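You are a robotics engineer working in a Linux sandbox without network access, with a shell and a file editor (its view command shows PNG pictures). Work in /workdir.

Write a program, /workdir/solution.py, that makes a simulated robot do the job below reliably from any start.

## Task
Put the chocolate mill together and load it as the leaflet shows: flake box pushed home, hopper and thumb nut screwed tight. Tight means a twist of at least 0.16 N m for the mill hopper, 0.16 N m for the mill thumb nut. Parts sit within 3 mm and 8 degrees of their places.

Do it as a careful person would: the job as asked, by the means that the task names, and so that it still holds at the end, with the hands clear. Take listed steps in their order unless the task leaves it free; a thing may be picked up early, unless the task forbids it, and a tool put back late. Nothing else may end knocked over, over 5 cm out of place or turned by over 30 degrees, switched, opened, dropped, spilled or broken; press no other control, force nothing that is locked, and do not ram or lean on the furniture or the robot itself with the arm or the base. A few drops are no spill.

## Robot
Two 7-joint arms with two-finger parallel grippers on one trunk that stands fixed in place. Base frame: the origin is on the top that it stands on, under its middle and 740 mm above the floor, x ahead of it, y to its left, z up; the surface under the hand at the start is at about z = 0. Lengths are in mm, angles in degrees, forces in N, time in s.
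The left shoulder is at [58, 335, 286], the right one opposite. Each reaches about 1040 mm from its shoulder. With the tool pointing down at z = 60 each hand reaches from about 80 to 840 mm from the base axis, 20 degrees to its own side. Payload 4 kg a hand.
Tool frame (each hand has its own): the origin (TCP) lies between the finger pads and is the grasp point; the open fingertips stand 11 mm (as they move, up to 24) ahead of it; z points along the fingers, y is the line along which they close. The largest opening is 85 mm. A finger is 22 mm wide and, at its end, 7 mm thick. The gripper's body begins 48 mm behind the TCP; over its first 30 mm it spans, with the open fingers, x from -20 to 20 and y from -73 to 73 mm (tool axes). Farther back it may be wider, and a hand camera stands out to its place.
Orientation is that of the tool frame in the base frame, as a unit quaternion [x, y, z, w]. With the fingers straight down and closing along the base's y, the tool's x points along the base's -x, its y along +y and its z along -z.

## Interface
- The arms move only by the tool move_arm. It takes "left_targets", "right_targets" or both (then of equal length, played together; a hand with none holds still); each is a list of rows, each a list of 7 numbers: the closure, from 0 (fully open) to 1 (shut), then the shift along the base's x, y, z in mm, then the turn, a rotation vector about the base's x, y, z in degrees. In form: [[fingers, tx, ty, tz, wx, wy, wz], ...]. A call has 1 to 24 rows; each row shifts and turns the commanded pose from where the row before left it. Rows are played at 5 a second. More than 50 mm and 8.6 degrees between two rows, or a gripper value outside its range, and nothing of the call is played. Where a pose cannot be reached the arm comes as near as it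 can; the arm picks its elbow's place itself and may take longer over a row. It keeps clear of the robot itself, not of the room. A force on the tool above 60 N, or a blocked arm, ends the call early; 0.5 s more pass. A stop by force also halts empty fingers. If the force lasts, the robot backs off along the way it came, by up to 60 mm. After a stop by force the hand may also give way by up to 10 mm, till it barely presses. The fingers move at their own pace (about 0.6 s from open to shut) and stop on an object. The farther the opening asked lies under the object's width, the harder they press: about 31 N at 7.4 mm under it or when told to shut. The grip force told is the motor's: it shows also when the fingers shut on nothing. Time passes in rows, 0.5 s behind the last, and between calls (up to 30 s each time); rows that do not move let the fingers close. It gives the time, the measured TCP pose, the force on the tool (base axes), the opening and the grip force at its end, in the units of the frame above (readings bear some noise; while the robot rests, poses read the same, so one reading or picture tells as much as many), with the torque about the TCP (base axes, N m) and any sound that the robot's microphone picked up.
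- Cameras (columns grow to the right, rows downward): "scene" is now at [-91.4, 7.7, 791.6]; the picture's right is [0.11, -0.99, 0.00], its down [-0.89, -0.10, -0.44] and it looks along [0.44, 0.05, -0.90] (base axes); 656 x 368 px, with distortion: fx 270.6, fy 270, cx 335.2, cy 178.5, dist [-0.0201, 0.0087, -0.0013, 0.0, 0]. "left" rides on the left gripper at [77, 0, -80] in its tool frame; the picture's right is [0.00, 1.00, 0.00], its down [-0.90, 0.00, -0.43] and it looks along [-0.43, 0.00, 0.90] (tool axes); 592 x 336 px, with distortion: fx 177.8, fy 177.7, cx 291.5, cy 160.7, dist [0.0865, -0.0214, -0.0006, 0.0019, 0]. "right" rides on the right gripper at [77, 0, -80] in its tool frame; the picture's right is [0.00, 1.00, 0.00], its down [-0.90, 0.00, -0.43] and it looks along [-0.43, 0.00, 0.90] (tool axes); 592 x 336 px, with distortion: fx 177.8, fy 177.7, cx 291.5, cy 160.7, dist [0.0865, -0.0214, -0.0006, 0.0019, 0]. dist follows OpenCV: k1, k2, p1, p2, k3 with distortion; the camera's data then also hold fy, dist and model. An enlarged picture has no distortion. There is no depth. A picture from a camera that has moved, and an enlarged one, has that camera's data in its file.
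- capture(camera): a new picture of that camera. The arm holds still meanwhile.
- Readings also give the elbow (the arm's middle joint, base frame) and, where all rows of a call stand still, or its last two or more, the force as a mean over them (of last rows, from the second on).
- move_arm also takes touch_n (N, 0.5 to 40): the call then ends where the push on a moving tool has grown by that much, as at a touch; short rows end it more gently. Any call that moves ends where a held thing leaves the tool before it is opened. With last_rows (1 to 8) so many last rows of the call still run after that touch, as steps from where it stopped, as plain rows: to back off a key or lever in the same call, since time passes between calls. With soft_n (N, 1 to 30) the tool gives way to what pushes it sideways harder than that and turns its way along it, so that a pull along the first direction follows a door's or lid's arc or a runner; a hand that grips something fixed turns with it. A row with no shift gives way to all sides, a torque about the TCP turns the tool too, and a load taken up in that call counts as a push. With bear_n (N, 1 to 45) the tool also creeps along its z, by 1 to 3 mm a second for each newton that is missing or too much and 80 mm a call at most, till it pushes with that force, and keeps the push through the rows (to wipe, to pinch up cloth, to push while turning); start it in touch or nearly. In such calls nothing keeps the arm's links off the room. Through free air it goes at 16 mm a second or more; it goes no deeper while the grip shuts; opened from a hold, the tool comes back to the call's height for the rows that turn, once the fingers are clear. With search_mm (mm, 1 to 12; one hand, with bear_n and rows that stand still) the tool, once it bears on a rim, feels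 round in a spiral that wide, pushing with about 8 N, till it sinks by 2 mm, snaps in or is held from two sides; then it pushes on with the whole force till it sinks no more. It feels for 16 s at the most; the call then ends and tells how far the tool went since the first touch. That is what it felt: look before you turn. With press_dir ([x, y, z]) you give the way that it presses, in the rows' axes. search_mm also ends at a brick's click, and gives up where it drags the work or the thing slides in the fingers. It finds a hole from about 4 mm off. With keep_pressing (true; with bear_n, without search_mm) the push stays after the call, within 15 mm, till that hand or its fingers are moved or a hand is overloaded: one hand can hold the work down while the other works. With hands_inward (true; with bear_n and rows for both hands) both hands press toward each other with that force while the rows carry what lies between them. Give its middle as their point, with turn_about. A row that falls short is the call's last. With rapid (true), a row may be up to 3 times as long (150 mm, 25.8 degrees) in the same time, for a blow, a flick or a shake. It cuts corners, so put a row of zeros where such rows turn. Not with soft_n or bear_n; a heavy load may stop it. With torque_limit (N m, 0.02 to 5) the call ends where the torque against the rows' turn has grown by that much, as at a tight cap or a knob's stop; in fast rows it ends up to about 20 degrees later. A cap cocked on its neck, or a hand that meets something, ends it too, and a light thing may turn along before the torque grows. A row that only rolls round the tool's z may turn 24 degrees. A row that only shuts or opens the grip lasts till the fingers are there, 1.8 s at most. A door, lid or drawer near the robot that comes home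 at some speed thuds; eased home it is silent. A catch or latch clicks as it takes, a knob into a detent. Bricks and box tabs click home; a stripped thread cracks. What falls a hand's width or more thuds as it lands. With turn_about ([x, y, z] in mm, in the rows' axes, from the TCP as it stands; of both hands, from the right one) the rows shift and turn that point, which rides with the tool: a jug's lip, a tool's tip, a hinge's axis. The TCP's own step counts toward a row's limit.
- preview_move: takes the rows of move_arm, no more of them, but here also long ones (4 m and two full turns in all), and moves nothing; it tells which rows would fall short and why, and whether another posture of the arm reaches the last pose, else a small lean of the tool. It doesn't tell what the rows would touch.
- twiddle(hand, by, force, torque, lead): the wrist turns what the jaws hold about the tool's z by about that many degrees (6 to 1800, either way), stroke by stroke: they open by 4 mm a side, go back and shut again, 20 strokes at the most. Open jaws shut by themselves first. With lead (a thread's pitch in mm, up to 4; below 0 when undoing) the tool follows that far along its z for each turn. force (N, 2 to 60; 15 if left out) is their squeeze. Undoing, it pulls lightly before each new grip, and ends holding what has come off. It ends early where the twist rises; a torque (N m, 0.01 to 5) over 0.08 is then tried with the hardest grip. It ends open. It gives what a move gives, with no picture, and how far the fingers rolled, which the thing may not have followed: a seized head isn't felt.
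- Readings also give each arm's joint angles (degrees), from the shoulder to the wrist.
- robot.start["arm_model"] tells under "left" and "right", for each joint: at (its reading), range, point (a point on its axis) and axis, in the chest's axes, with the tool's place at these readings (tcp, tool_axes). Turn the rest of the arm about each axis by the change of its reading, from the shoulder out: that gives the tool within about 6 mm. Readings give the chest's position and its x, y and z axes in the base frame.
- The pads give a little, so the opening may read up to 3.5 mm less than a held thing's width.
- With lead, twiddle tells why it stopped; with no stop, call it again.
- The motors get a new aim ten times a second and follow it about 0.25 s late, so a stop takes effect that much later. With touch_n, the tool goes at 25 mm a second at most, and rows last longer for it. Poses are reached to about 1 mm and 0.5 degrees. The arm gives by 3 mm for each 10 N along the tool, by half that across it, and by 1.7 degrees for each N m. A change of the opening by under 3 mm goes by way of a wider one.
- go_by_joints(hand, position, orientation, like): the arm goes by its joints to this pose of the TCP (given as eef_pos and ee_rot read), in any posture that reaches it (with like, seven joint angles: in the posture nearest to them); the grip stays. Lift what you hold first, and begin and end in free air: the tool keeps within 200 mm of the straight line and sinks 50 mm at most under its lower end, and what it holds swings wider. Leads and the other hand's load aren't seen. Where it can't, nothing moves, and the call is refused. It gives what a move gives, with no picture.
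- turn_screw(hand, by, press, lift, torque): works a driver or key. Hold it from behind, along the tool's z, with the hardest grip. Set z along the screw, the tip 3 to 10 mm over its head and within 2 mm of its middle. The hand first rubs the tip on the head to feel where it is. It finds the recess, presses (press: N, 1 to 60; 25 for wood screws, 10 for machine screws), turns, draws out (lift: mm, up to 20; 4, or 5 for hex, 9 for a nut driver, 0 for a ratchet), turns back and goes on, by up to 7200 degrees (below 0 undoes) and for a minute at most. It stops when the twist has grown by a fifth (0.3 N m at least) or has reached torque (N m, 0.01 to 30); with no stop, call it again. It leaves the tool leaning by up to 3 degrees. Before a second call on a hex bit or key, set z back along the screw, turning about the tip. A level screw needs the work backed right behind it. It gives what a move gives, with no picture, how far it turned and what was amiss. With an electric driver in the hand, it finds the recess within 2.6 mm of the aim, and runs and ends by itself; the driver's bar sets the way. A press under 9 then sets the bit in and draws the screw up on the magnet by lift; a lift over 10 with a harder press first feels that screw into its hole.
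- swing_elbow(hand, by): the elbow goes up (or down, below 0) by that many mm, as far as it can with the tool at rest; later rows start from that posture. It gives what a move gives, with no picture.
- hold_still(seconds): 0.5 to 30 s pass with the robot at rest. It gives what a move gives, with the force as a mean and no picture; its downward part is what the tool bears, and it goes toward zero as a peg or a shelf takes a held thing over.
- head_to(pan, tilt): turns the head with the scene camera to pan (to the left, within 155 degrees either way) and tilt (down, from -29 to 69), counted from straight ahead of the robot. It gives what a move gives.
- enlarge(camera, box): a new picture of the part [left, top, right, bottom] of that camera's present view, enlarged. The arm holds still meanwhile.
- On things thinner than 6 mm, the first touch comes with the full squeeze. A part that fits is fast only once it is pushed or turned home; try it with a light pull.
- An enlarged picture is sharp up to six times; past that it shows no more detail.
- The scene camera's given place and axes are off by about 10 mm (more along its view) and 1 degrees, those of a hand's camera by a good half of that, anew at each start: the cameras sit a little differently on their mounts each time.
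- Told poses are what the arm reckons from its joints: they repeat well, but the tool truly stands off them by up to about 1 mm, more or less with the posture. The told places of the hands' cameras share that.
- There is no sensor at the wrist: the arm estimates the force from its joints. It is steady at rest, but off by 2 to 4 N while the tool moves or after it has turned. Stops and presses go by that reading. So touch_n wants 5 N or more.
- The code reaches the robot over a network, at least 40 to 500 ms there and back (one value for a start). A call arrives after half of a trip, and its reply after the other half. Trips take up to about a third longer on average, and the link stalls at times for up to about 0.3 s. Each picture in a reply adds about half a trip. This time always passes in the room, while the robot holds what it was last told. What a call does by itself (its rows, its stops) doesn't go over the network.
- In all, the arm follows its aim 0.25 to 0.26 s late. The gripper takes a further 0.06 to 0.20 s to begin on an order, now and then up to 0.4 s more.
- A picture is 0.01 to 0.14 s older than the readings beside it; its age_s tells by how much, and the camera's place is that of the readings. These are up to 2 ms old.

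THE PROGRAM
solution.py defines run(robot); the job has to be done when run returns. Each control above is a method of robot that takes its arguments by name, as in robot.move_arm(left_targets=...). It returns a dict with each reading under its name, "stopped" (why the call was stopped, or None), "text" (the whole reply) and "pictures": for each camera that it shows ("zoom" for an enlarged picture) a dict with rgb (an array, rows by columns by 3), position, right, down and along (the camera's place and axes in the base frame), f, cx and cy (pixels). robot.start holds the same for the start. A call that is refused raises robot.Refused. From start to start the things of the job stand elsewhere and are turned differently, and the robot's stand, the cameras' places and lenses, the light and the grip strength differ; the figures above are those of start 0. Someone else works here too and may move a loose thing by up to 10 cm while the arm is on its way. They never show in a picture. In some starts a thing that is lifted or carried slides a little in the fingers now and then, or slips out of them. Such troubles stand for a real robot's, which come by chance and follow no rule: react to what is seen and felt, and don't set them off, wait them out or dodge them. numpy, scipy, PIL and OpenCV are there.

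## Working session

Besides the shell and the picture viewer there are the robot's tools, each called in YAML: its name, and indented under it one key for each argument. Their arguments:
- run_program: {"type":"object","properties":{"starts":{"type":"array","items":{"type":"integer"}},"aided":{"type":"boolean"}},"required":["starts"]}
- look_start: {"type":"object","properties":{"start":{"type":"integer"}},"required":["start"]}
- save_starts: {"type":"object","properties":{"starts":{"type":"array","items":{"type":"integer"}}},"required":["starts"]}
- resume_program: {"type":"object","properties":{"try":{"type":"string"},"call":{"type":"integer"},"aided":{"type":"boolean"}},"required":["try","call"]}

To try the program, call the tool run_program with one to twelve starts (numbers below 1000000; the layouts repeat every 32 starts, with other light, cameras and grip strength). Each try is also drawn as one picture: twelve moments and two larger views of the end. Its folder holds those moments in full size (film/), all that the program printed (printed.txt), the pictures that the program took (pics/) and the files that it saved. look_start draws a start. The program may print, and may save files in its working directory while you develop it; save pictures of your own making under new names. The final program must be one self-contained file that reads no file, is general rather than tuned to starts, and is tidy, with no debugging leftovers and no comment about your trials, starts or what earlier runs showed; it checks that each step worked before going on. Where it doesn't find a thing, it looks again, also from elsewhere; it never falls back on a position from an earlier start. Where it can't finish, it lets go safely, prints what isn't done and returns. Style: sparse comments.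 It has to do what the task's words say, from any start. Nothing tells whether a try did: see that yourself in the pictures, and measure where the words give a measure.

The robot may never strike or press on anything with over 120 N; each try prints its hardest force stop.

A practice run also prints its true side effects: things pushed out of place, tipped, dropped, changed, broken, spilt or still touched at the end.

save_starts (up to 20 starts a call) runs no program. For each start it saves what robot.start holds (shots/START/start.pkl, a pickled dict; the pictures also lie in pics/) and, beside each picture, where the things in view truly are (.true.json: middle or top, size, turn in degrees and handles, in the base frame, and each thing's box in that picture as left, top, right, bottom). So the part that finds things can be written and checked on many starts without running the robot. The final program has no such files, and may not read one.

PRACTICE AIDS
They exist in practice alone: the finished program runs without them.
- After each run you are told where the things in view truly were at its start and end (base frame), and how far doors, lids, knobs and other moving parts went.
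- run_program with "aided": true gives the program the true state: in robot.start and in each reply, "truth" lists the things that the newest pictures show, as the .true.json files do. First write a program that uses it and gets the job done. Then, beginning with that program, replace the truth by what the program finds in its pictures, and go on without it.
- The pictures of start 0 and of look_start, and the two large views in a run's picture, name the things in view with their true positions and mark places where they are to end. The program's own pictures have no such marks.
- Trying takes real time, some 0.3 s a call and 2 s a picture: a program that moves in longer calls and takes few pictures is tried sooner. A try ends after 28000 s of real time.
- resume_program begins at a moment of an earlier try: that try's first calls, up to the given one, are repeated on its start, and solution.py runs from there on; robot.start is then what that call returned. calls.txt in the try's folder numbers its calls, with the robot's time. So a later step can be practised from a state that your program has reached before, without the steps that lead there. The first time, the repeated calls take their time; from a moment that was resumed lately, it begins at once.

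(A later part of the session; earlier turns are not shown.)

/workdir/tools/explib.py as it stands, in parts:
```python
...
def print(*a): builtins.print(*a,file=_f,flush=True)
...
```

```bash
cd /workdir && grep -v '#D$' src/h_eyes.py | sed -n '1,68p;112,230p'; cat > tmp/unused.py <<'E'
import ast,re,collections
s=open('/workdir/solution.py').read(); t=ast.parse(s); words=collections.Counter(re.findall(r'[A-Za-z_]\w*',s))
for n in ast.walk(t):
    if isinstance(n,(ast.FunctionDef,ast.ClassDef)) and words[n.name]<2: print('unused def',n.name)
    if isinstance(n,ast.alias) and words[(n.asname or n.name).split('.')[0]]<2: print('unused import',n.name)
    if isinstance(n,ast.FunctionDef):
        st={x.id for x in ast.walk(n) if isinstance(x,ast.Name) and isinstance(x.ctx,ast.Store)}|{a.arg for a in n.args.args}; ld={x.id for x in ast.walk(n) if isinstance(x,ast.Name) and isinstance(x.ctx,ast.Load)}
        if st-ld-{'_','self'}: print(n.name,st-ld-{'_','self'})
for n in t.body:
    if isinstance(n,ast.Assign):
        for x in ast.walk(n):
            if isinstance(x,ast.Name) and isinstance(x.ctx,ast.Store) and words[x.id]<2: print('unused const',x.id)
E
python3 tmp/unused.py
```

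```text
# ---------------------------------------------------------------- looking

# Grades of a sighting, and the share of a thing's edges that is too little to go by.
LIKELY, SEATED, SURE = 0.45, 0.52, 0.58
GLIMPSE = 0.05


class Eyes:
    """The three cameras, and what is known of how they sit on their mounts."""

    def __init__(self, robot, room):
        self.robot, self.room = robot, room
        self.lenses = dict(robot.start["pictures"])
        ahead = np.array([(x, y, 0.0) for x in range(0, 450, 8) for y in range(-400, 400, 8)])
        self.wood, self.head_error = wood_tone(self.lenses["scene"], ahead), np.eye(4)
        self.dazzled = (np.min(self.lenses["scene"]["rgb"], -1) > 245).mean() > 0.15
        for arm in room.arms:
            arm.wood = wood_tone(self.lenses[arm.side], ahead)

    def behind_arms(self):
        balls = np.concatenate([arm.bulk() for arm in self.room.arms])

        def hidden(points, eye):
            spread = np.sqrt(np.maximum(1 - ((LINK_RADIUS + 4) / length(balls - eye)) ** 2, 0))
            return (np.float32(unit(points - eye)) @ np.float32(unit(balls - eye)).T > spread).any(-1)
        return hidden

    @staticmethod
    def behind_fingers(arm):
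        shape, back = hand_model(round(arm.width))[0], inverse(arm.tool)

        def hidden(points, eye):
            points, eye = apply(back, points), apply(back, eye)
            planes = np.array([19, 13, 10, 5, 0, -5, -10])
            shares = np.clip((planes - eye[0]) / np.minimum(points[..., :1] - eye[0], -1e-3), 0, 1)
            return shape.depth(eye + shares[..., None] * (points - eye)[..., None, :]).min(-1) < 1
        return hidden

    def view(self, picture, arm=None):
        if arm:
            return View(picture, arm.tool @ arm.mount, arm.wood, self.behind_fingers(arm))
        return View(picture, camera_frame(picture) @ self.head_error, self.wood, self.behind_arms())

    def capture(self, arm=None):
        camera = arm.side if arm else "scene"
        self.lenses[camera] = self.robot.capture(camera=camera)["pictures"][camera]
        return self.lenses[camera]

    def turn_head(self, pan, tilt):
        self.robot.head_to(pan=float(pan), tilt=float(tilt))
        return self.view(self.capture())

    def enlarged(self, middle, half, arm):
        camera = arm.side if arm else "scene"
        middle = np.clip(middle, half, np.shape(self.lenses[camera]["rgb"])[1::-1] - half)
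        box = np.round(np.r_[middle - half, middle + half]).astype(int).tolist()
        return self.view(self.robot.enlarge(camera=camera, box=box)["pictures"]["zoom"], arm)

    def close_up(self, point, radius, arm=None):
        """An enlarged picture round a point, from a hand's camera or else the head's."""
        wide = self.view(self.lenses[arm.side if arm else "scene"], arm)
        toward = unit(point - wide.frame[:3, 3])
        sideways = unit(np.cross(wide.frame[:3, 1], toward))
        spokes = np.array([sideways, np.cross(toward, sideways)])
        pixels = wide.project(point + radius * np.concatenate([spokes, -spokes]))
        half = wide.size * np.clip((np.ptp(pixels, axis=0) / wide.size).max(), 1 / 6, 0.9) / 2
        return self.enlarged((pixels.min(0) + pixels.max(0)) / 2, half, arm)

            fallen = search(thing, view, near, reach, tumbles(thing), ground)
            if fallen.merit > 1.1 * max(found.merit, 0):
                found = fallen
        return found

    def is_vacant(self, thing, point):
        return all(other.shape.depth(apply(inverse(other.frame), point)) > 4
                   and length(other.middle - point) > 15 for other in self.room.besides(thing))

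    def find(self, thing, views, arm=None):
        """Looks for the thing in wide pictures and makes sure in a close one."""
        shape, leads, tried = thing.shape, [], []
        spot = shape.skin[shape.paints == thing.paint].mean(0)
        reach = length(spot - shape.middle) + 0.5 * shape.radius
        upright = [turn(Z * spin) for spin in np.arange(0, thing.period or 1, 12 if thing.period == 360 else 45)]
        fallen = [turn(Z * spin) @ rest for rest in thing.rests for spin in range(0, 360, 20)]
        turns = upright if thing.last_seen is None else upright + fallen
        for view in views:
            points = (view.point_at(pixel, spot[2] + 4) for pixel in hints(thing, view))
            points = (p for p in points if self.room.on_table(p) and view.covers(p) and self.is_vacant(thing, p))
            leads += [(search(thing, view, p, reach, turns, keep=1).quality, p) for p in itertools.islice(points, 4)]
        leads.sort(key=lambda lead: -lead[0])
        for _, point in leads:
            if len(tried) < 3 and all(length(point - other) > 25 for other in tried):
                tried.append(point)
                found = self.pin_down(thing, self.close_up(point, reach + shape.radius, arm), point, reach)
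                if found.quality > SURE and self.is_vacant(thing, apply(found.frame, shape.middle)):
                    self.room.place(thing, found.frame)
                    return True
        return False

    def align_head(self, base):
        """Corrects the head camera's place by the base, which the hands have measured."""
        view = self.close_up(base.middle, base.shape.radius + 15)
        found = search_again(base, view, 50)
        frame = fit(base.shape, found.frame, view, (2, 1, 0.7, 0.5), (30, 30, 20, 1, 1, 2))
        if found.quality > LIKELY:
            self.head_error = self.head_error @ inverse(view.frame) @ base.frame @ inverse(frame) @ view.frame

    def look_at(self, arm, thing, margin):
        """A close picture of a thing, leaving out what the others hide."""
        return self.close_up(thing.middle, thing.shape.radius + margin, arm).past(self.room.besides(thing, 220))

    def inspect(self, arm, thing):
        """From well above: the thing's pose, and those of the things and boards beside it."""
        room, around = self.room, self.close_up(thing.middle, 130, arm)
        room.boards = [fit(BOARD, board, around, (4, 2.5, 1.5, 1), (6, 6, 0.3, 0.1, 0.1, 2))
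                       if length(board[:3, 3] - thing.middle) < 200 else board for board in room.boards]
        for other in room.besides(thing, 130):
            if other.is_loose and (found := search_again(other, around, 15)).quality > SURE:
                room.place(other, found.frame)
        view = self.look_at(arm, thing, 20)
        found = self.pin_down(thing, view, thing.middle, 20, max(thing.foot, 0))
        # Bare metal may mirror the table, so its edges are enough if it lies as it did.
        if found.quality > SEATED or (found := search_again(thing, view, 15)).edges > SURE:
            return room.place(thing, found.frame)
        thing.lose()
        if not self.find(thing, [around], arm):
            raise Setback("it is no longer where it was")

    def measure(self, arm, thing):
        """From near by: the exact pose of a thing that lies about where it is expected."""
        view, shape = self.look_at(arm, thing, 6), thing.shape

        def settled(start):
            frame = settle(shape, fit(shape, start, view, (2.5, 1.5, 1, 0.6), (8, 8, 5, 4, 4, 6)), view)
            return Sighting(shape, frame, view)

        found = settled(thing.frame)
        if found.edges < SURE:
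            found = settled(self.pin_down(thing, view, thing.middle, 25, max(thing.foot, 0)).frame)
            if found.quality < SEATED:
                raise Mishap("it is no longer where it was")
        thing.frame = found.frame

    def measure_base(self, arm, base):
        """The base's pose, if this camera sees enough of it past all that is on it or in the hand."""
        view = self.look_at(arm, base, -15)
        frame = fit(base.shape, base.frame, view, (3, 2, 1.2, 0.7, 0.4), (8, 8, 1.5, 0.2, 0.2, 4), grounded(base.frame))
        found = Sighting(base.shape, frame, view)
        if found.share < GLIMPSE:
            return
        if found.edges > LIKELY:
            return self.room.place(base, frame)
        around = self.close_up(base.middle, 200, arm)
        for thing in self.room.things:
            if not thing.is_loose:
                thing.lose()
        if not self.find(base, [around], arm):
            raise Setback("the base is no longer where it was")

    def check_load(self, arm):
        """Sees how the part sits in the fingers. A grip in which it has turned is not trusted again."""
        part, hand, best = arm.load, hand_model(round(arm.width))[0], None
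        view, shape = self.look_at(arm, part, 5), part.shape
        for tilt, outward, aside in itertools.product(sorted(range(-90, 91, 15), key=abs), (0, 6, 12), (0, -6, 6)):
            held = slid(arm.held, arm.width, aside, outward, tilt)
            if best and hand.depth(apply(held, shape.skin[::5])).min() < -5:
                continue
            found = Sighting(shape, fit(shape, arm.tool @ held, view, (2.5, 1.5, 1, 0.6, 0.35, 0.25), [6] * 6), view)
            if not best or found.edges > best.edges + 0.05:
                best = found
            if best.edges > SURE:
                break
        arm.firm = arm.firm and best.edges > SEATED and close(part.frame, best.frame, 15, 12)
        if best.edges > SEATED:
            arm.held, part.frame = inverse(arm.tool) @ best.frame, best.frame
```

```bash
cd /workdir && grep -h '#D$' src/*.py | grep -v '^ *\(note\|keep\)(' ; python3 -m py_compile solution.py && md5sum solution.py; ls -d runs/*start5000* 2>/dev/null
```

```text
bf21e889f8cf7d2132f3f739b4ec582c  solution.py
```

run_program:
  starts: [500000,500001,500002,500003,500004,500005,500006,500007,500008,500009,500010,500011]

```text
start 500000: the program ran to its end; ended at 715 s after 327 calls; force stops 0; side effects: none; picture: runs/041_start500000/film.png
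truly, at the start (base frame, mm): chocolate mill base middle [234.0, -21.0, 77.0], turned 42.0 degrees; mill flake box middle [342.0, 184.0, 23.0], turned -88.0 degrees; grating disc middle [394.0, 427.0, 9.0], turned 24.0 degrees; white chocolate wheel middle [250.0, -412.0, 13.0], turned -40.0 degrees; mill press plate middle [559.0, -331.0, 26.0], turned -71.0 degrees; mill crank middle [233.0, -270.0, 26.0], turned -33.0 degrees; mill hopper middle [100.0, 217.0, 24.0], turned 73.0 degrees; mill thumb nut middle [394.0, -423.0, 8.0], turned -73.0 degrees; chocolate mill leaflet middle [616.0, -34.0, 133.0], turned -94.0 degrees; marble disc board middle [269.0, 306.0, 4.0], turned -93.0 degrees; marble crank board middle [368.0, -264.0, 4.0], turned -90.0 degrees
truly, at the end (base frame, mm): chocolate mill base middle [234.0, -21.0, 77.0], turned 42.0 degrees; mill flake box middle [228.0, -15.0, 34.0], turned 42.0 degrees; grating disc middle [218.0, -5.0, 71.0], turned -51.0 degrees; mill press plate middle [218.0, -4.0, 116.0], turned 41.0 degrees; mill crank middle [241.0, 15.0, 151.0], turned 40.0 degrees; mill hopper middle [219.0, -4.0, 88.0], turned 162.0 degrees; mill thumb nut middle [219.0, -4.0, 151.0], turned -10.0 degrees
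The mill is assembled and loaded.

start 500001: the program ran to its end; ended at 762 s after 294 calls; force stops 0; side effects: none; picture: runs/041_start500001/film.png
truly, at the start (base frame, mm): chocolate mill base middle [224.0, -40.0, 77.0], turned -54.0 degrees; mill flake box middle [328.0, 267.0, 26.0], turned 113.0 degrees; grating disc middle [436.0, 389.0, 9.0], turned -151.0 degrees; white chocolate wheel middle [199.0, -335.0, 21.0], turned 10.0 degrees; mill press plate middle [268.0, -453.0, 26.0], turned -86.0 degrees; mill crank middle [471.0, -254.0, 22.0], turned 174.0 degrees; mill hopper middle [180.0, 121.0, 24.0], turned 100.0 degrees; mill thumb nut middle [319.0, 145.0, 8.0], turned 107.0 degrees; chocolate mill leaflet middle [522.0, 33.0, 133.0], turned -90.0 degrees; marble crank board middle [268.0, -264.0, 4.0], turned -90.0 degrees; marble disc board middle [277.0, 312.0, 4.0], turned -77.0 degrees
truly, at the end (base frame, mm): chocolate mill base middle [224.0, -40.0, 77.0], turned -54.0 degrees; mill flake box middle [231.0, -36.0, 34.0], turned -55.0 degrees; grating disc middle [242.0, -28.0, 71.0], turned 132.0 degrees; mill press plate middle [242.0, -27.0, 116.0], turned -56.0 degrees; mill crank middle [259.0, -52.0, 151.0], turned -57.0 degrees; mill hopper middle [242.0, -27.0, 88.0], turned 151.0 degrees; mill thumb nut middle [242.0, -27.0, 151.0], turned 68.0 degrees
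hopper: the fingers missed it
The mill is assembled and loaded.

start 500002: the program ran to its end; ended at 746 s after 316 calls; force stops 0; side effects: none; picture: runs/041_start500002/film.png
truly, at the start (base frame, mm): chocolate mill base middle [279.0, 129.0, 77.0], turned -35.0 degrees; mill flake box middle [366.0, 312.0, 26.0], turned 66.0 degrees; grating disc middle [520.0, 322.0, 17.0], turned -55.0 degrees; white chocolate wheel middle [321.0, -51.0, 13.0], turned 17.0 degrees; mill press plate middle [49.0, -175.0, 34.0], turned -128.0 degrees; mill crank middle [229.0, -16.0, 13.0], turned -36.0 degrees; mill hopper middle [533.0, 443.0, 29.0], turned 71.0 degrees; mill thumb nut middle [143.0, 174.0, 8.0], turned -116.0 degrees; chocolate mill leaflet middle [549.0, -37.0, 133.0], turned -134.0 degrees; marble crank board middle [145.0, -144.0, 4.0], turned -142.0 degrees; marble disc board middle [453.0, 352.0, 4.0], turned -119.0 degrees
truly, at the end (base frame, mm): chocolate mill base middle [279.0, 129.0, 77.0], turned -36.0 degrees; mill flake box middle [284.0, 136.0, 34.0], turned -36.0 degrees; grating disc middle [292.0, 148.0, 71.0], turned -97.0 degrees; mill press plate middle [292.0, 148.0, 116.0], turned -126.0 degrees; mill crank middle [316.0, 130.0, 151.0], turned -37.0 degrees; mill hopper middle [292.0, 148.0, 88.0], turned 6.0 degrees; mill thumb nut middle [292.0, 148.0, 151.0], turned -122.0 degrees
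The mill is assembled and loaded.

start 500003: the program ran to its end; ended at 661 s after 297 calls; force stops 0; side effects: none; picture: runs/041_start500003/film.png
truly, at the start (base frame, mm): chocolate mill base middle [337.0, -44.0, 77.0], turned -171.0 degrees; mill flake box middle [499.0, 251.0, 23.0], turned -34.0 degrees; grating disc middle [407.0, 139.0, 17.0], turned 138.0 degrees; white chocolate wheel middle [300.0, -342.0, 21.0], turned 161.0 degrees; mill press plate middle [487.0, -417.0, 26.0], turned 92.0 degrees; mill crank middle [456.0, -249.0, 22.0], turned -87.0 degrees; mill hopper middle [348.0, 297.0, 32.0], turned 79.0 degrees; mill thumb nut middle [348.0, -214.0, 8.0], turned -9.0 degrees; chocolate mill leaflet middle [618.0, -90.0, 133.0], turned -85.0 degrees; marble disc board middle [358.0, 208.0, 4.0], turned -104.0 degrees; marble crank board middle [296.0, -366.0, 4.0], turned -103.0 degrees
truly, at the end (base frame, mm): chocolate mill base middle [337.0, -44.0, 77.0], turned -171.0 degrees; mill flake box middle [339.0, -53.0, 34.0], turned -171.0 degrees; grating disc middle [341.0, -67.0, 71.0], turned 108.0 degrees; white chocolate wheel middle [340.0, -67.0, 77.0], turned -172.0 degrees; mill press plate middle [341.0, -67.0, 116.0], turned 98.0 degrees; mill crank middle [311.0, -70.0, 151.0], turned -174.0 degrees; mill hopper middle [341.0, -67.0, 88.0], turned 27.0 degrees; mill thumb nut middle [341.0, -67.0, 151.0], turned 16.0 degrees
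flake box: it is no longer where it was
The mill is assembled and loaded.

start 500004: the program ran to its end; ended at 757 s after 322 calls; force stops 0; side effects: none; picture: runs/041_start500004/film.png
truly, at the start (base frame, mm): chocolate mill base middle [208.0, 152.0, 77.0], turned -4.0 degrees; mill flake box middle [362.0, 239.0, 23.0], turned 180.0 degrees; grating disc middle [358.0, 528.0, 9.0], turned -147.0 degrees; white chocolate wheel middle [375.0, -266.0, 18.0], turned 7.0 degrees; mill press plate middle [249.0, -223.0, 34.0], turned -78.0 degrees; mill crank middle [130.0, -44.0, 22.0], turned -169.0 degrees; mill hopper middle [384.0, 382.0, 29.0], turned 36.0 degrees; mill thumb nut middle [279.0, -164.0, 16.0], turned 172.0 degrees; chocolate mill leaflet middle [513.0, 96.0, 133.0], turned -88.0 degrees; marble crank board middle [268.0, -194.0, 4.0], turned -96.0 degrees; marble disc board middle [269.0, 368.0, 4.0], turned -91.0 degrees
truly, at the end (base frame, mm): chocolate mill base middle [208.0, 152.0, 77.0], turned -4.0 degrees; mill flake box middle [209.0, 161.0, 34.0], turned -4.0 degrees; grating disc middle [210.0, 175.0, 71.0], turned 142.0 degrees; mill press plate middle [209.0, 175.0, 116.0], turned -4.0 degrees; mill crank middle [240.0, 172.0, 151.0], turned -6.0 degrees; mill hopper middle [210.0, 175.0, 88.0], turned -11.0 degrees; mill thumb nut middle [210.0, 175.0, 151.0], turned -165.0 degrees; kettle lid middle [449.0, -805.0, 385.0], turned to -0.0 degrees (shut 0.0, open 82.0)
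truly, parts that move: kettle lid turns from 0 (shut) to 82 (open) degrees: -0 at the start, -0 to -0 on the way, -0 at the end
crank: the right arm finds no clear way
The mill is assembled and loaded.

start 500005: the program ran to its end; ended at 713 s after 315 calls; force stops 0; side effects: none; picture: runs/041_start500005/film.png
truly, at the start (base frame, mm): chocolate mill base middle [243.0, -23.0, 77.0], turned -122.0 degrees; mill flake box middle [440.0, 136.0, 26.0], turned -20.0 degrees; grating disc middle [350.0, 397.0, 9.0], turned 72.0 degrees; white chocolate wheel middle [312.0, -298.0, 21.0], turned 135.0 degrees; mill press plate middle [227.0, -448.0, 26.0], turned 130.0 degrees; mill crank middle [456.0, -50.0, 22.0], turned 119.0 degrees; mill hopper middle [469.0, 305.0, 31.0], turned 152.0 degrees; mill thumb nut middle [358.0, -218.0, 16.0], turned 57.0 degrees; chocolate mill leaflet middle [627.0, -74.0, 133.0], turned -90.0 degrees; marble crank board middle [380.0, -295.0, 4.0], turned -88.0 degrees; marble disc board middle [377.0, 219.0, 4.0], turned -87.0 degrees
truly, at the end (base frame, mm): chocolate mill base middle [243.0, -24.0, 77.0], turned -122.0 degrees; mill flake box middle [250.0, -28.0, 34.0], turned -122.0 degrees; grating disc middle [262.0, -35.0, 71.0], turned 0.0 degrees; white chocolate wheel middle [262.0, -35.0, 77.0], turned -164.0 degrees; mill press plate middle [263.0, -35.0, 116.0], turned -123.0 degrees; mill crank middle [246.0, -60.0, 151.0], turned -124.0 degrees; mill hopper middle [262.0, -36.0, 88.0], turned 73.0 degrees; mill thumb nut middle [262.0, -36.0, 151.0], turned 81.0 degrees
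flake box: the left arm finds no clear way
The mill is assembled and loaded.

start 500006: the program ran to its end; ended at 647 s after 278 calls; force stops 0; side effects: none; picture: runs/041_start500006/film.png
truly, at the start (base frame, mm): chocolate mill base middle [407.0, -52.0, 77.0], turned -111.0 degrees; mill flake box middle [200.0, 72.0, 18.0], turned -117.0 degrees; grating disc middle [418.0, 457.0, 9.0], turned -69.0 degrees; white chocolate wheel middle [536.0, -387.0, 13.0], turned 170.0 degrees; mill press plate middle [362.0, -278.0, 34.0], turned 88.0 degrees; mill crank middle [272.0, -422.0, 22.0], turned 10.0 degrees; mill hopper middle [454.0, 100.0, 24.0], turned -10.0 degrees; mill thumb nut middle [477.0, -252.0, 12.0], turned -109.0 degrees; chocolate mill leaflet middle [631.0, -7.0, 133.0], turned -90.0 degrees; marble crank board middle [368.0, -264.0, 4.0], turned -90.0 degrees; marble disc board middle [368.0, 271.0, 4.0], turned -90.0 degrees
truly, at the end (base frame, mm): chocolate mill base middle [407.0, -52.0, 77.0], turned -111.0 degrees; mill flake box middle [415.0, -56.0, 34.0], turned -111.0 degrees; grating disc middle [428.0, -60.0, 71.0], turned -130.0 degrees; white chocolate wheel middle [429.0, -59.0, 77.0], turned -149.0 degrees; mill press plate middle [429.0, -60.0, 116.0], turned 158.0 degrees; mill crank middle [417.0, -88.0, 151.0], turned -113.0 degrees; mill hopper middle [428.0, -60.0, 88.0], turned -32.0 degrees; mill thumb nut middle [428.0, -60.0, 151.0], turned -121.0 degrees
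The mill is assembled and loaded.

start 500007: the program ran to its end; ended at 886 s after 426 calls; force stops 0; side effects: none; picture: runs/041_start500007/film.png
truly, at the start (base frame, mm): chocolate mill base middle [227.0, -196.0, 77.0], turned -162.0 degrees; mill flake box middle [187.0, -35.0, 18.0], turned -84.0 degrees; grating disc middle [15.0, 136.0, 9.0], turned -179.0 degrees; white chocolate wheel middle [371.0, -463.0, 17.0], turned -75.0 degrees; mill press plate middle [186.0, -518.0, 34.0], turned 131.0 degrees; mill crank middle [274.0, -533.0, 27.0], turned 169.0 degrees; mill hopper middle [288.0, 273.0, 30.0], turned -173.0 degrees; chocolate mill leaflet middle [471.0, -202.0, 133.0], turned -90.0 degrees; marble crank board middle [249.0, -421.0, 4.0], turned -90.0 degrees
truly, at the end (base frame, mm): chocolate mill base middle [227.0, -196.0, 77.0], turned -162.0 degrees; mill flake box middle [229.0, -204.0, 34.0], turned -162.0 degrees; grating disc middle [234.0, -217.0, 71.0], turned 177.0 degrees; white chocolate wheel middle [234.0, -217.0, 77.0], turned -4.0 degrees; mill press plate middle [234.0, -217.0, 116.0], turned -164.0 degrees; mill crank middle [205.0, -225.0, 151.0], turned -165.0 degrees; mill hopper middle [234.0, -217.0, 88.0], turned -156.0 degrees; mill thumb nut middle [234.0, -217.0, 151.0], turned 130.0 degrees
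flake box: the fingers met something on their way
flake box: it caught on its way in
chocolate wheel: it lies otherwise than it seemed
chocolate wheel: it is no longer where it was
crank: no hand can get at it
The mill is assembled and loaded.

start 500008: the program ran to its end; ended at 824 s after 358 calls; force stops 0; side effects: none; picture: runs/041_start500008/film.png
truly, at the start (base frame, mm): chocolate mill base middle [246.0, -129.0, 77.0], turned 152.0 degrees; mill flake box middle [406.0, -110.0, 18.0], turned -1.0 degrees; grating disc middle [201.0, 167.0, 9.0], turned 68.0 degrees; white chocolate wheel middle [297.0, -385.0, 21.0], turned -12.0 degrees; mill press plate middle [539.0, -435.0, 26.0], turned -114.0 degrees; mill crank middle [439.0, -460.0, 30.0], turned -100.0 degrees; mill hopper middle [455.0, 347.0, 24.0], turned -71.0 degrees; mill thumb nut middle [230.0, -308.0, 8.0], turned 49.0 degrees; marble disc board middle [368.0, 171.0, 4.0], turned -90.0 degrees; chocolate mill leaflet middle [627.0, -116.0, 133.0], turned -92.0 degrees; marble crank board middle [379.0, -376.0, 4.0], turned -86.0 degrees
truly, at the end (base frame, mm): chocolate mill base middle [246.0, -129.0, 77.0], turned 152.0 degrees; mill flake box middle [242.0, -136.0, 34.0], turned 152.0 degrees; grating disc middle [236.0, -148.0, 71.0], turned 37.0 degrees; white chocolate wheel middle [235.0, -148.0, 77.0], turned -103.0 degrees; mill press plate middle [236.0, -149.0, 116.0], turned -29.0 degrees; mill crank middle [210.0, -134.0, 151.0], turned 149.0 degrees; mill hopper middle [236.0, -149.0, 88.0], turned -144.0 degrees; mill thumb nut middle [236.0, -149.0, 151.0], turned 40.0 degrees
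flake box: it is no longer where it was
flake box: it is no longer where it was
flake box: it sits badly in the fingers
flake box: it slipped out of the fingers
flake box: it sits badly in the fingers
chocolate wheel: it lies otherwise than it seemed
crank: it slipped out of the fingers
The mill is assembled and loaded.

start 500009: the program ran to its end; ended at 929 s after 371 calls; force stops 0; side effects: none; picture: runs/041_start500009/film.png
truly, at the start (base frame, mm): chocolate mill base middle [196.0, -204.0, 77.0], turned -90.0 degrees; mill flake box middle [141.0, -63.0, 18.0], turned 109.0 degrees; grating disc middle [234.0, 49.0, 17.0], turned 169.0 degrees; white chocolate wheel middle [262.0, -565.0, 13.0], turned -30.0 degrees; mill press plate middle [71.0, -561.0, 26.0], turned 1.0 degrees; mill crank middle [166.0, -318.0, 30.0], turned -17.0 degrees; mill hopper middle [331.0, 162.0, 30.0], turned -11.0 degrees; mill thumb nut middle [312.0, -464.0, 16.0], turned 18.0 degrees; chocolate mill leaflet middle [454.0, -269.0, 133.0], turned -89.0 degrees; marble crank board middle [218.0, -414.0, 4.0], turned -90.0 degrees
truly, at the end (base frame, mm): chocolate mill base middle [237.0, -205.0, 77.0], turned -91.0 degrees; mill flake box middle [245.0, -206.0, 34.0], turned -91.0 degrees; grating disc middle [259.0, -205.0, 71.0], turned 128.0 degrees; white chocolate wheel middle [259.0, -205.0, 77.0], turned 67.0 degrees; mill press plate middle [259.0, -205.0, 116.0], turned 89.0 degrees; mill crank middle [259.0, -235.0, 151.0], turned -92.0 degrees; mill hopper middle [259.0, -205.0, 88.0], turned -75.0 degrees; mill thumb nut middle [259.0, -205.0, 151.0], turned 97.0 degrees
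grating disc: it slipped out of the fingers
press plate: it slipped out of the fingers
The mill is assembled and loaded.

start 500010: the program ran to its end; ended at 867 s after 352 calls; force stops 0; side effects: none; picture: runs/041_start500010/film.png
truly, at the start (base frame, mm): chocolate mill base middle [203.0, 157.0, 77.0], turned -102.0 degrees; mill flake box middle [239.0, 299.0, 18.0], turned 84.0 degrees; grating disc middle [270.0, 596.0, 17.0], turned -1.0 degrees; white chocolate wheel middle [142.0, 28.0, 13.0], turned 85.0 degrees; mill press plate middle [146.0, -171.0, 34.0], turned -54.0 degrees; mill crank middle [426.0, -60.0, 22.0], turned 168.0 degrees; mill hopper middle [207.0, 467.0, 32.0], turned 104.0 degrees; mill thumb nut middle [332.0, -105.0, 16.0], turned -11.0 degrees; chocolate mill leaflet middle [490.0, 198.0, 133.0], turned -88.0 degrees; marble disc board middle [230.0, 505.0, 4.0], turned -102.0 degrees; marble crank board middle [230.0, -103.0, 4.0], turned -117.0 degrees
truly, at the end (base frame, mm): chocolate mill base middle [203.0, 157.0, 77.0], turned -102.0 degrees; mill flake box middle [211.0, 155.0, 34.0], turned -102.0 degrees; grating disc middle [225.0, 152.0, 71.0], turned -87.0 degrees; white chocolate wheel middle [224.0, 153.0, 77.0], turned 77.0 degrees; mill press plate middle [225.0, 153.0, 116.0], turned -12.0 degrees; mill crank middle [219.0, 123.0, 151.0], turned -103.0 degrees; mill hopper middle [225.0, 153.0, 88.0], turned 48.0 degrees; mill thumb nut middle [225.0, 153.0, 151.0], turned 21.0 degrees
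hopper: it lies otherwise than it seemed
hopper: it is no longer where it was
The mill is assembled and loaded.

start 500011: the program ran to its end; ended at 725 s after 295 calls; force stops 0; side effects: none; picture: runs/041_start500011/film.png
truly, at the start (base frame, mm): chocolate mill base middle [244.0, 172.0, 77.0], turned 77.0 degrees; mill flake box middle [446.0, 252.0, 18.0], turned 87.0 degrees; grating disc middle [649.0, 502.0, 9.0], turned 54.0 degrees; white chocolate wheel middle [525.0, -194.0, 13.0], turned -136.0 degrees; mill press plate middle [414.0, -233.0, 26.0], turned -126.0 degrees; mill crank middle [189.0, -44.0, 22.0], turned 72.0 degrees; mill thumb nut middle [383.0, 340.0, 8.0], turned -119.0 degrees; marble crank board middle [368.0, -64.0, 4.0], turned -90.0 degrees; chocolate mill leaflet middle [623.0, 146.0, 133.0], turned -91.0 degrees; marble disc board middle [248.0, 491.0, 4.0], turned -86.0 degrees
truly, at the end (base frame, mm): chocolate mill base middle [244.0, 172.0, 77.0], turned 77.0 degrees; mill flake box middle [236.0, 174.0, 34.0], turned 77.0 degrees; grating disc middle [222.0, 177.0, 71.0], turned -53.0 degrees; white chocolate wheel middle [223.0, 177.0, 77.0], turned -69.0 degrees; mill press plate middle [222.0, 176.0, 116.0], turned 166.0 degrees; mill crank middle [229.0, 205.0, 151.0], turned 75.0 degrees; mill hopper middle [222.0, 177.0, 88.0], turned 27.0 degrees; mill thumb nut middle [222.0, 177.0, 151.0], turned -156.0 degrees
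press plate: it slipped out of the fingers
press plate: it slipped out of the fingers
The mill is assembled and loaded.
```

```bash
cd /workdir && ls runs/041_start500000 runs/041_start500000/film; ls runs/041_start500000/pics | tail -5; ls runs/041_start500000/pics | wc -l; grep -n -A3 twiddle runs/041_start500000/calls.txt | cut -c1-260 | head -14; for d in runs/041*; do echo $d $(grep -c twiddle $d/calls.txt) $(grep -ci "leant\|blocked\|crack" $d/calls.txt) $(grep -ci thud $d/calls.txt); done; cat tools/mont.py
```

```text
runs/041_start500000:
calls.txt
film
film.png
pics
printed.txt
solution.py

runs/041_start500000/film:
00_0s.png
01_19s.png
02_46s.png
03_72s.png
04_102s.png
05_131s.png
06_163s.png
07_204s.png
08_312s.png
09_390s.png
10_533s.png
11_715s.png
300_zoom.png
365_zoom.json
365_zoom.png
366_zoom.json
366_zoom.png
168
140:140 280.1 s twiddle
141-141 281.0 s move_arm
142-142 284.6 s move_arm
143-143 286.2 s move_arm
--
269:269 533.0 s twiddle
270:270 592.8 s twiddle
271:271 651.9 s twiddle
272-272 652.9 s move_arm
273-273 656.6 s move_arm
274-274 658.5 s move_arm
runs/041_start500000 4 0 0
runs/041_start500001 4 0 0
runs/041_start500002 4 0 0
runs/041_start500003 4 0 0
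runs/041_start500004 4 0 0
runs/041_start500005 4 0 0
runs/041_start500006 4 0 0
runs/041_start500007 4 0 0
runs/041_start500008 4 0 0
runs/041_start500009 4 0 0
runs/041_start500010 4 0 0
runs/041_start500011 4 0 0
import sys
from PIL import Image, ImageDraw
def mont(files,out,cols=2,scale=1.0,label=True):
    ims=[Image.open(f).convert('RGB') if isinstance(f,str) else f for f in files]
    ims=[i.resize((int(i.width*scale),int(i.height*scale)),Image.LANCZOS) for i in ims]
    w=max(i.width for i in ims);h=max(i.height for i in ims)
    rows=(len(ims)+cols-1)//cols
    M=Image.new('RGB',(w*cols,h*rows))
    d=ImageDraw.Draw(M)
    for k,i in enumerate(ims):
        M.paste(i,((k%cols)*w,(k//cols)*h))
        if label and isinstance(files[k],str):
            d.text(((k%cols)*w+2,(k//cols)*h+2),files[k][-32:],fill=(255,255,0))
    M.save(out)
if __name__=='__main__':
    mont(sys.argv[4:],sys.argv[1],int(sys.argv[2]),float(sys.argv[3]))
```

View /workdir/runs/041_start500000/film.png

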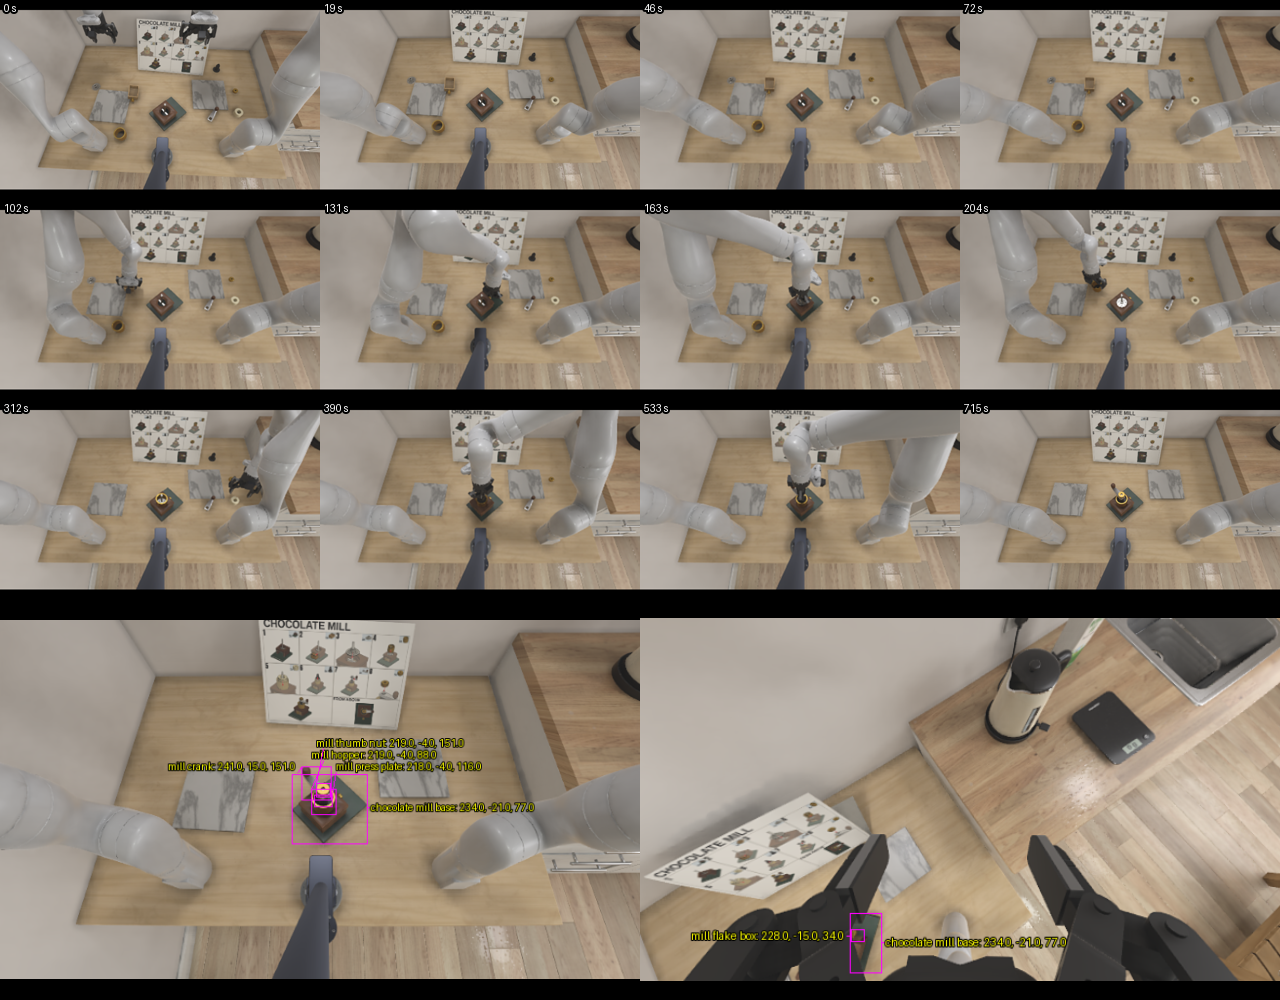

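```bash
cd /workdir && md5sum solution.py tmp/final_v2.py && wc -l solution.py
```

```text
bf21e889f8cf7d2132f3f739b4ec582c  solution.py
bf21e889f8cf7d2132f3f739b4ec582c  tmp/final_v2.py
2135 solution.py
```

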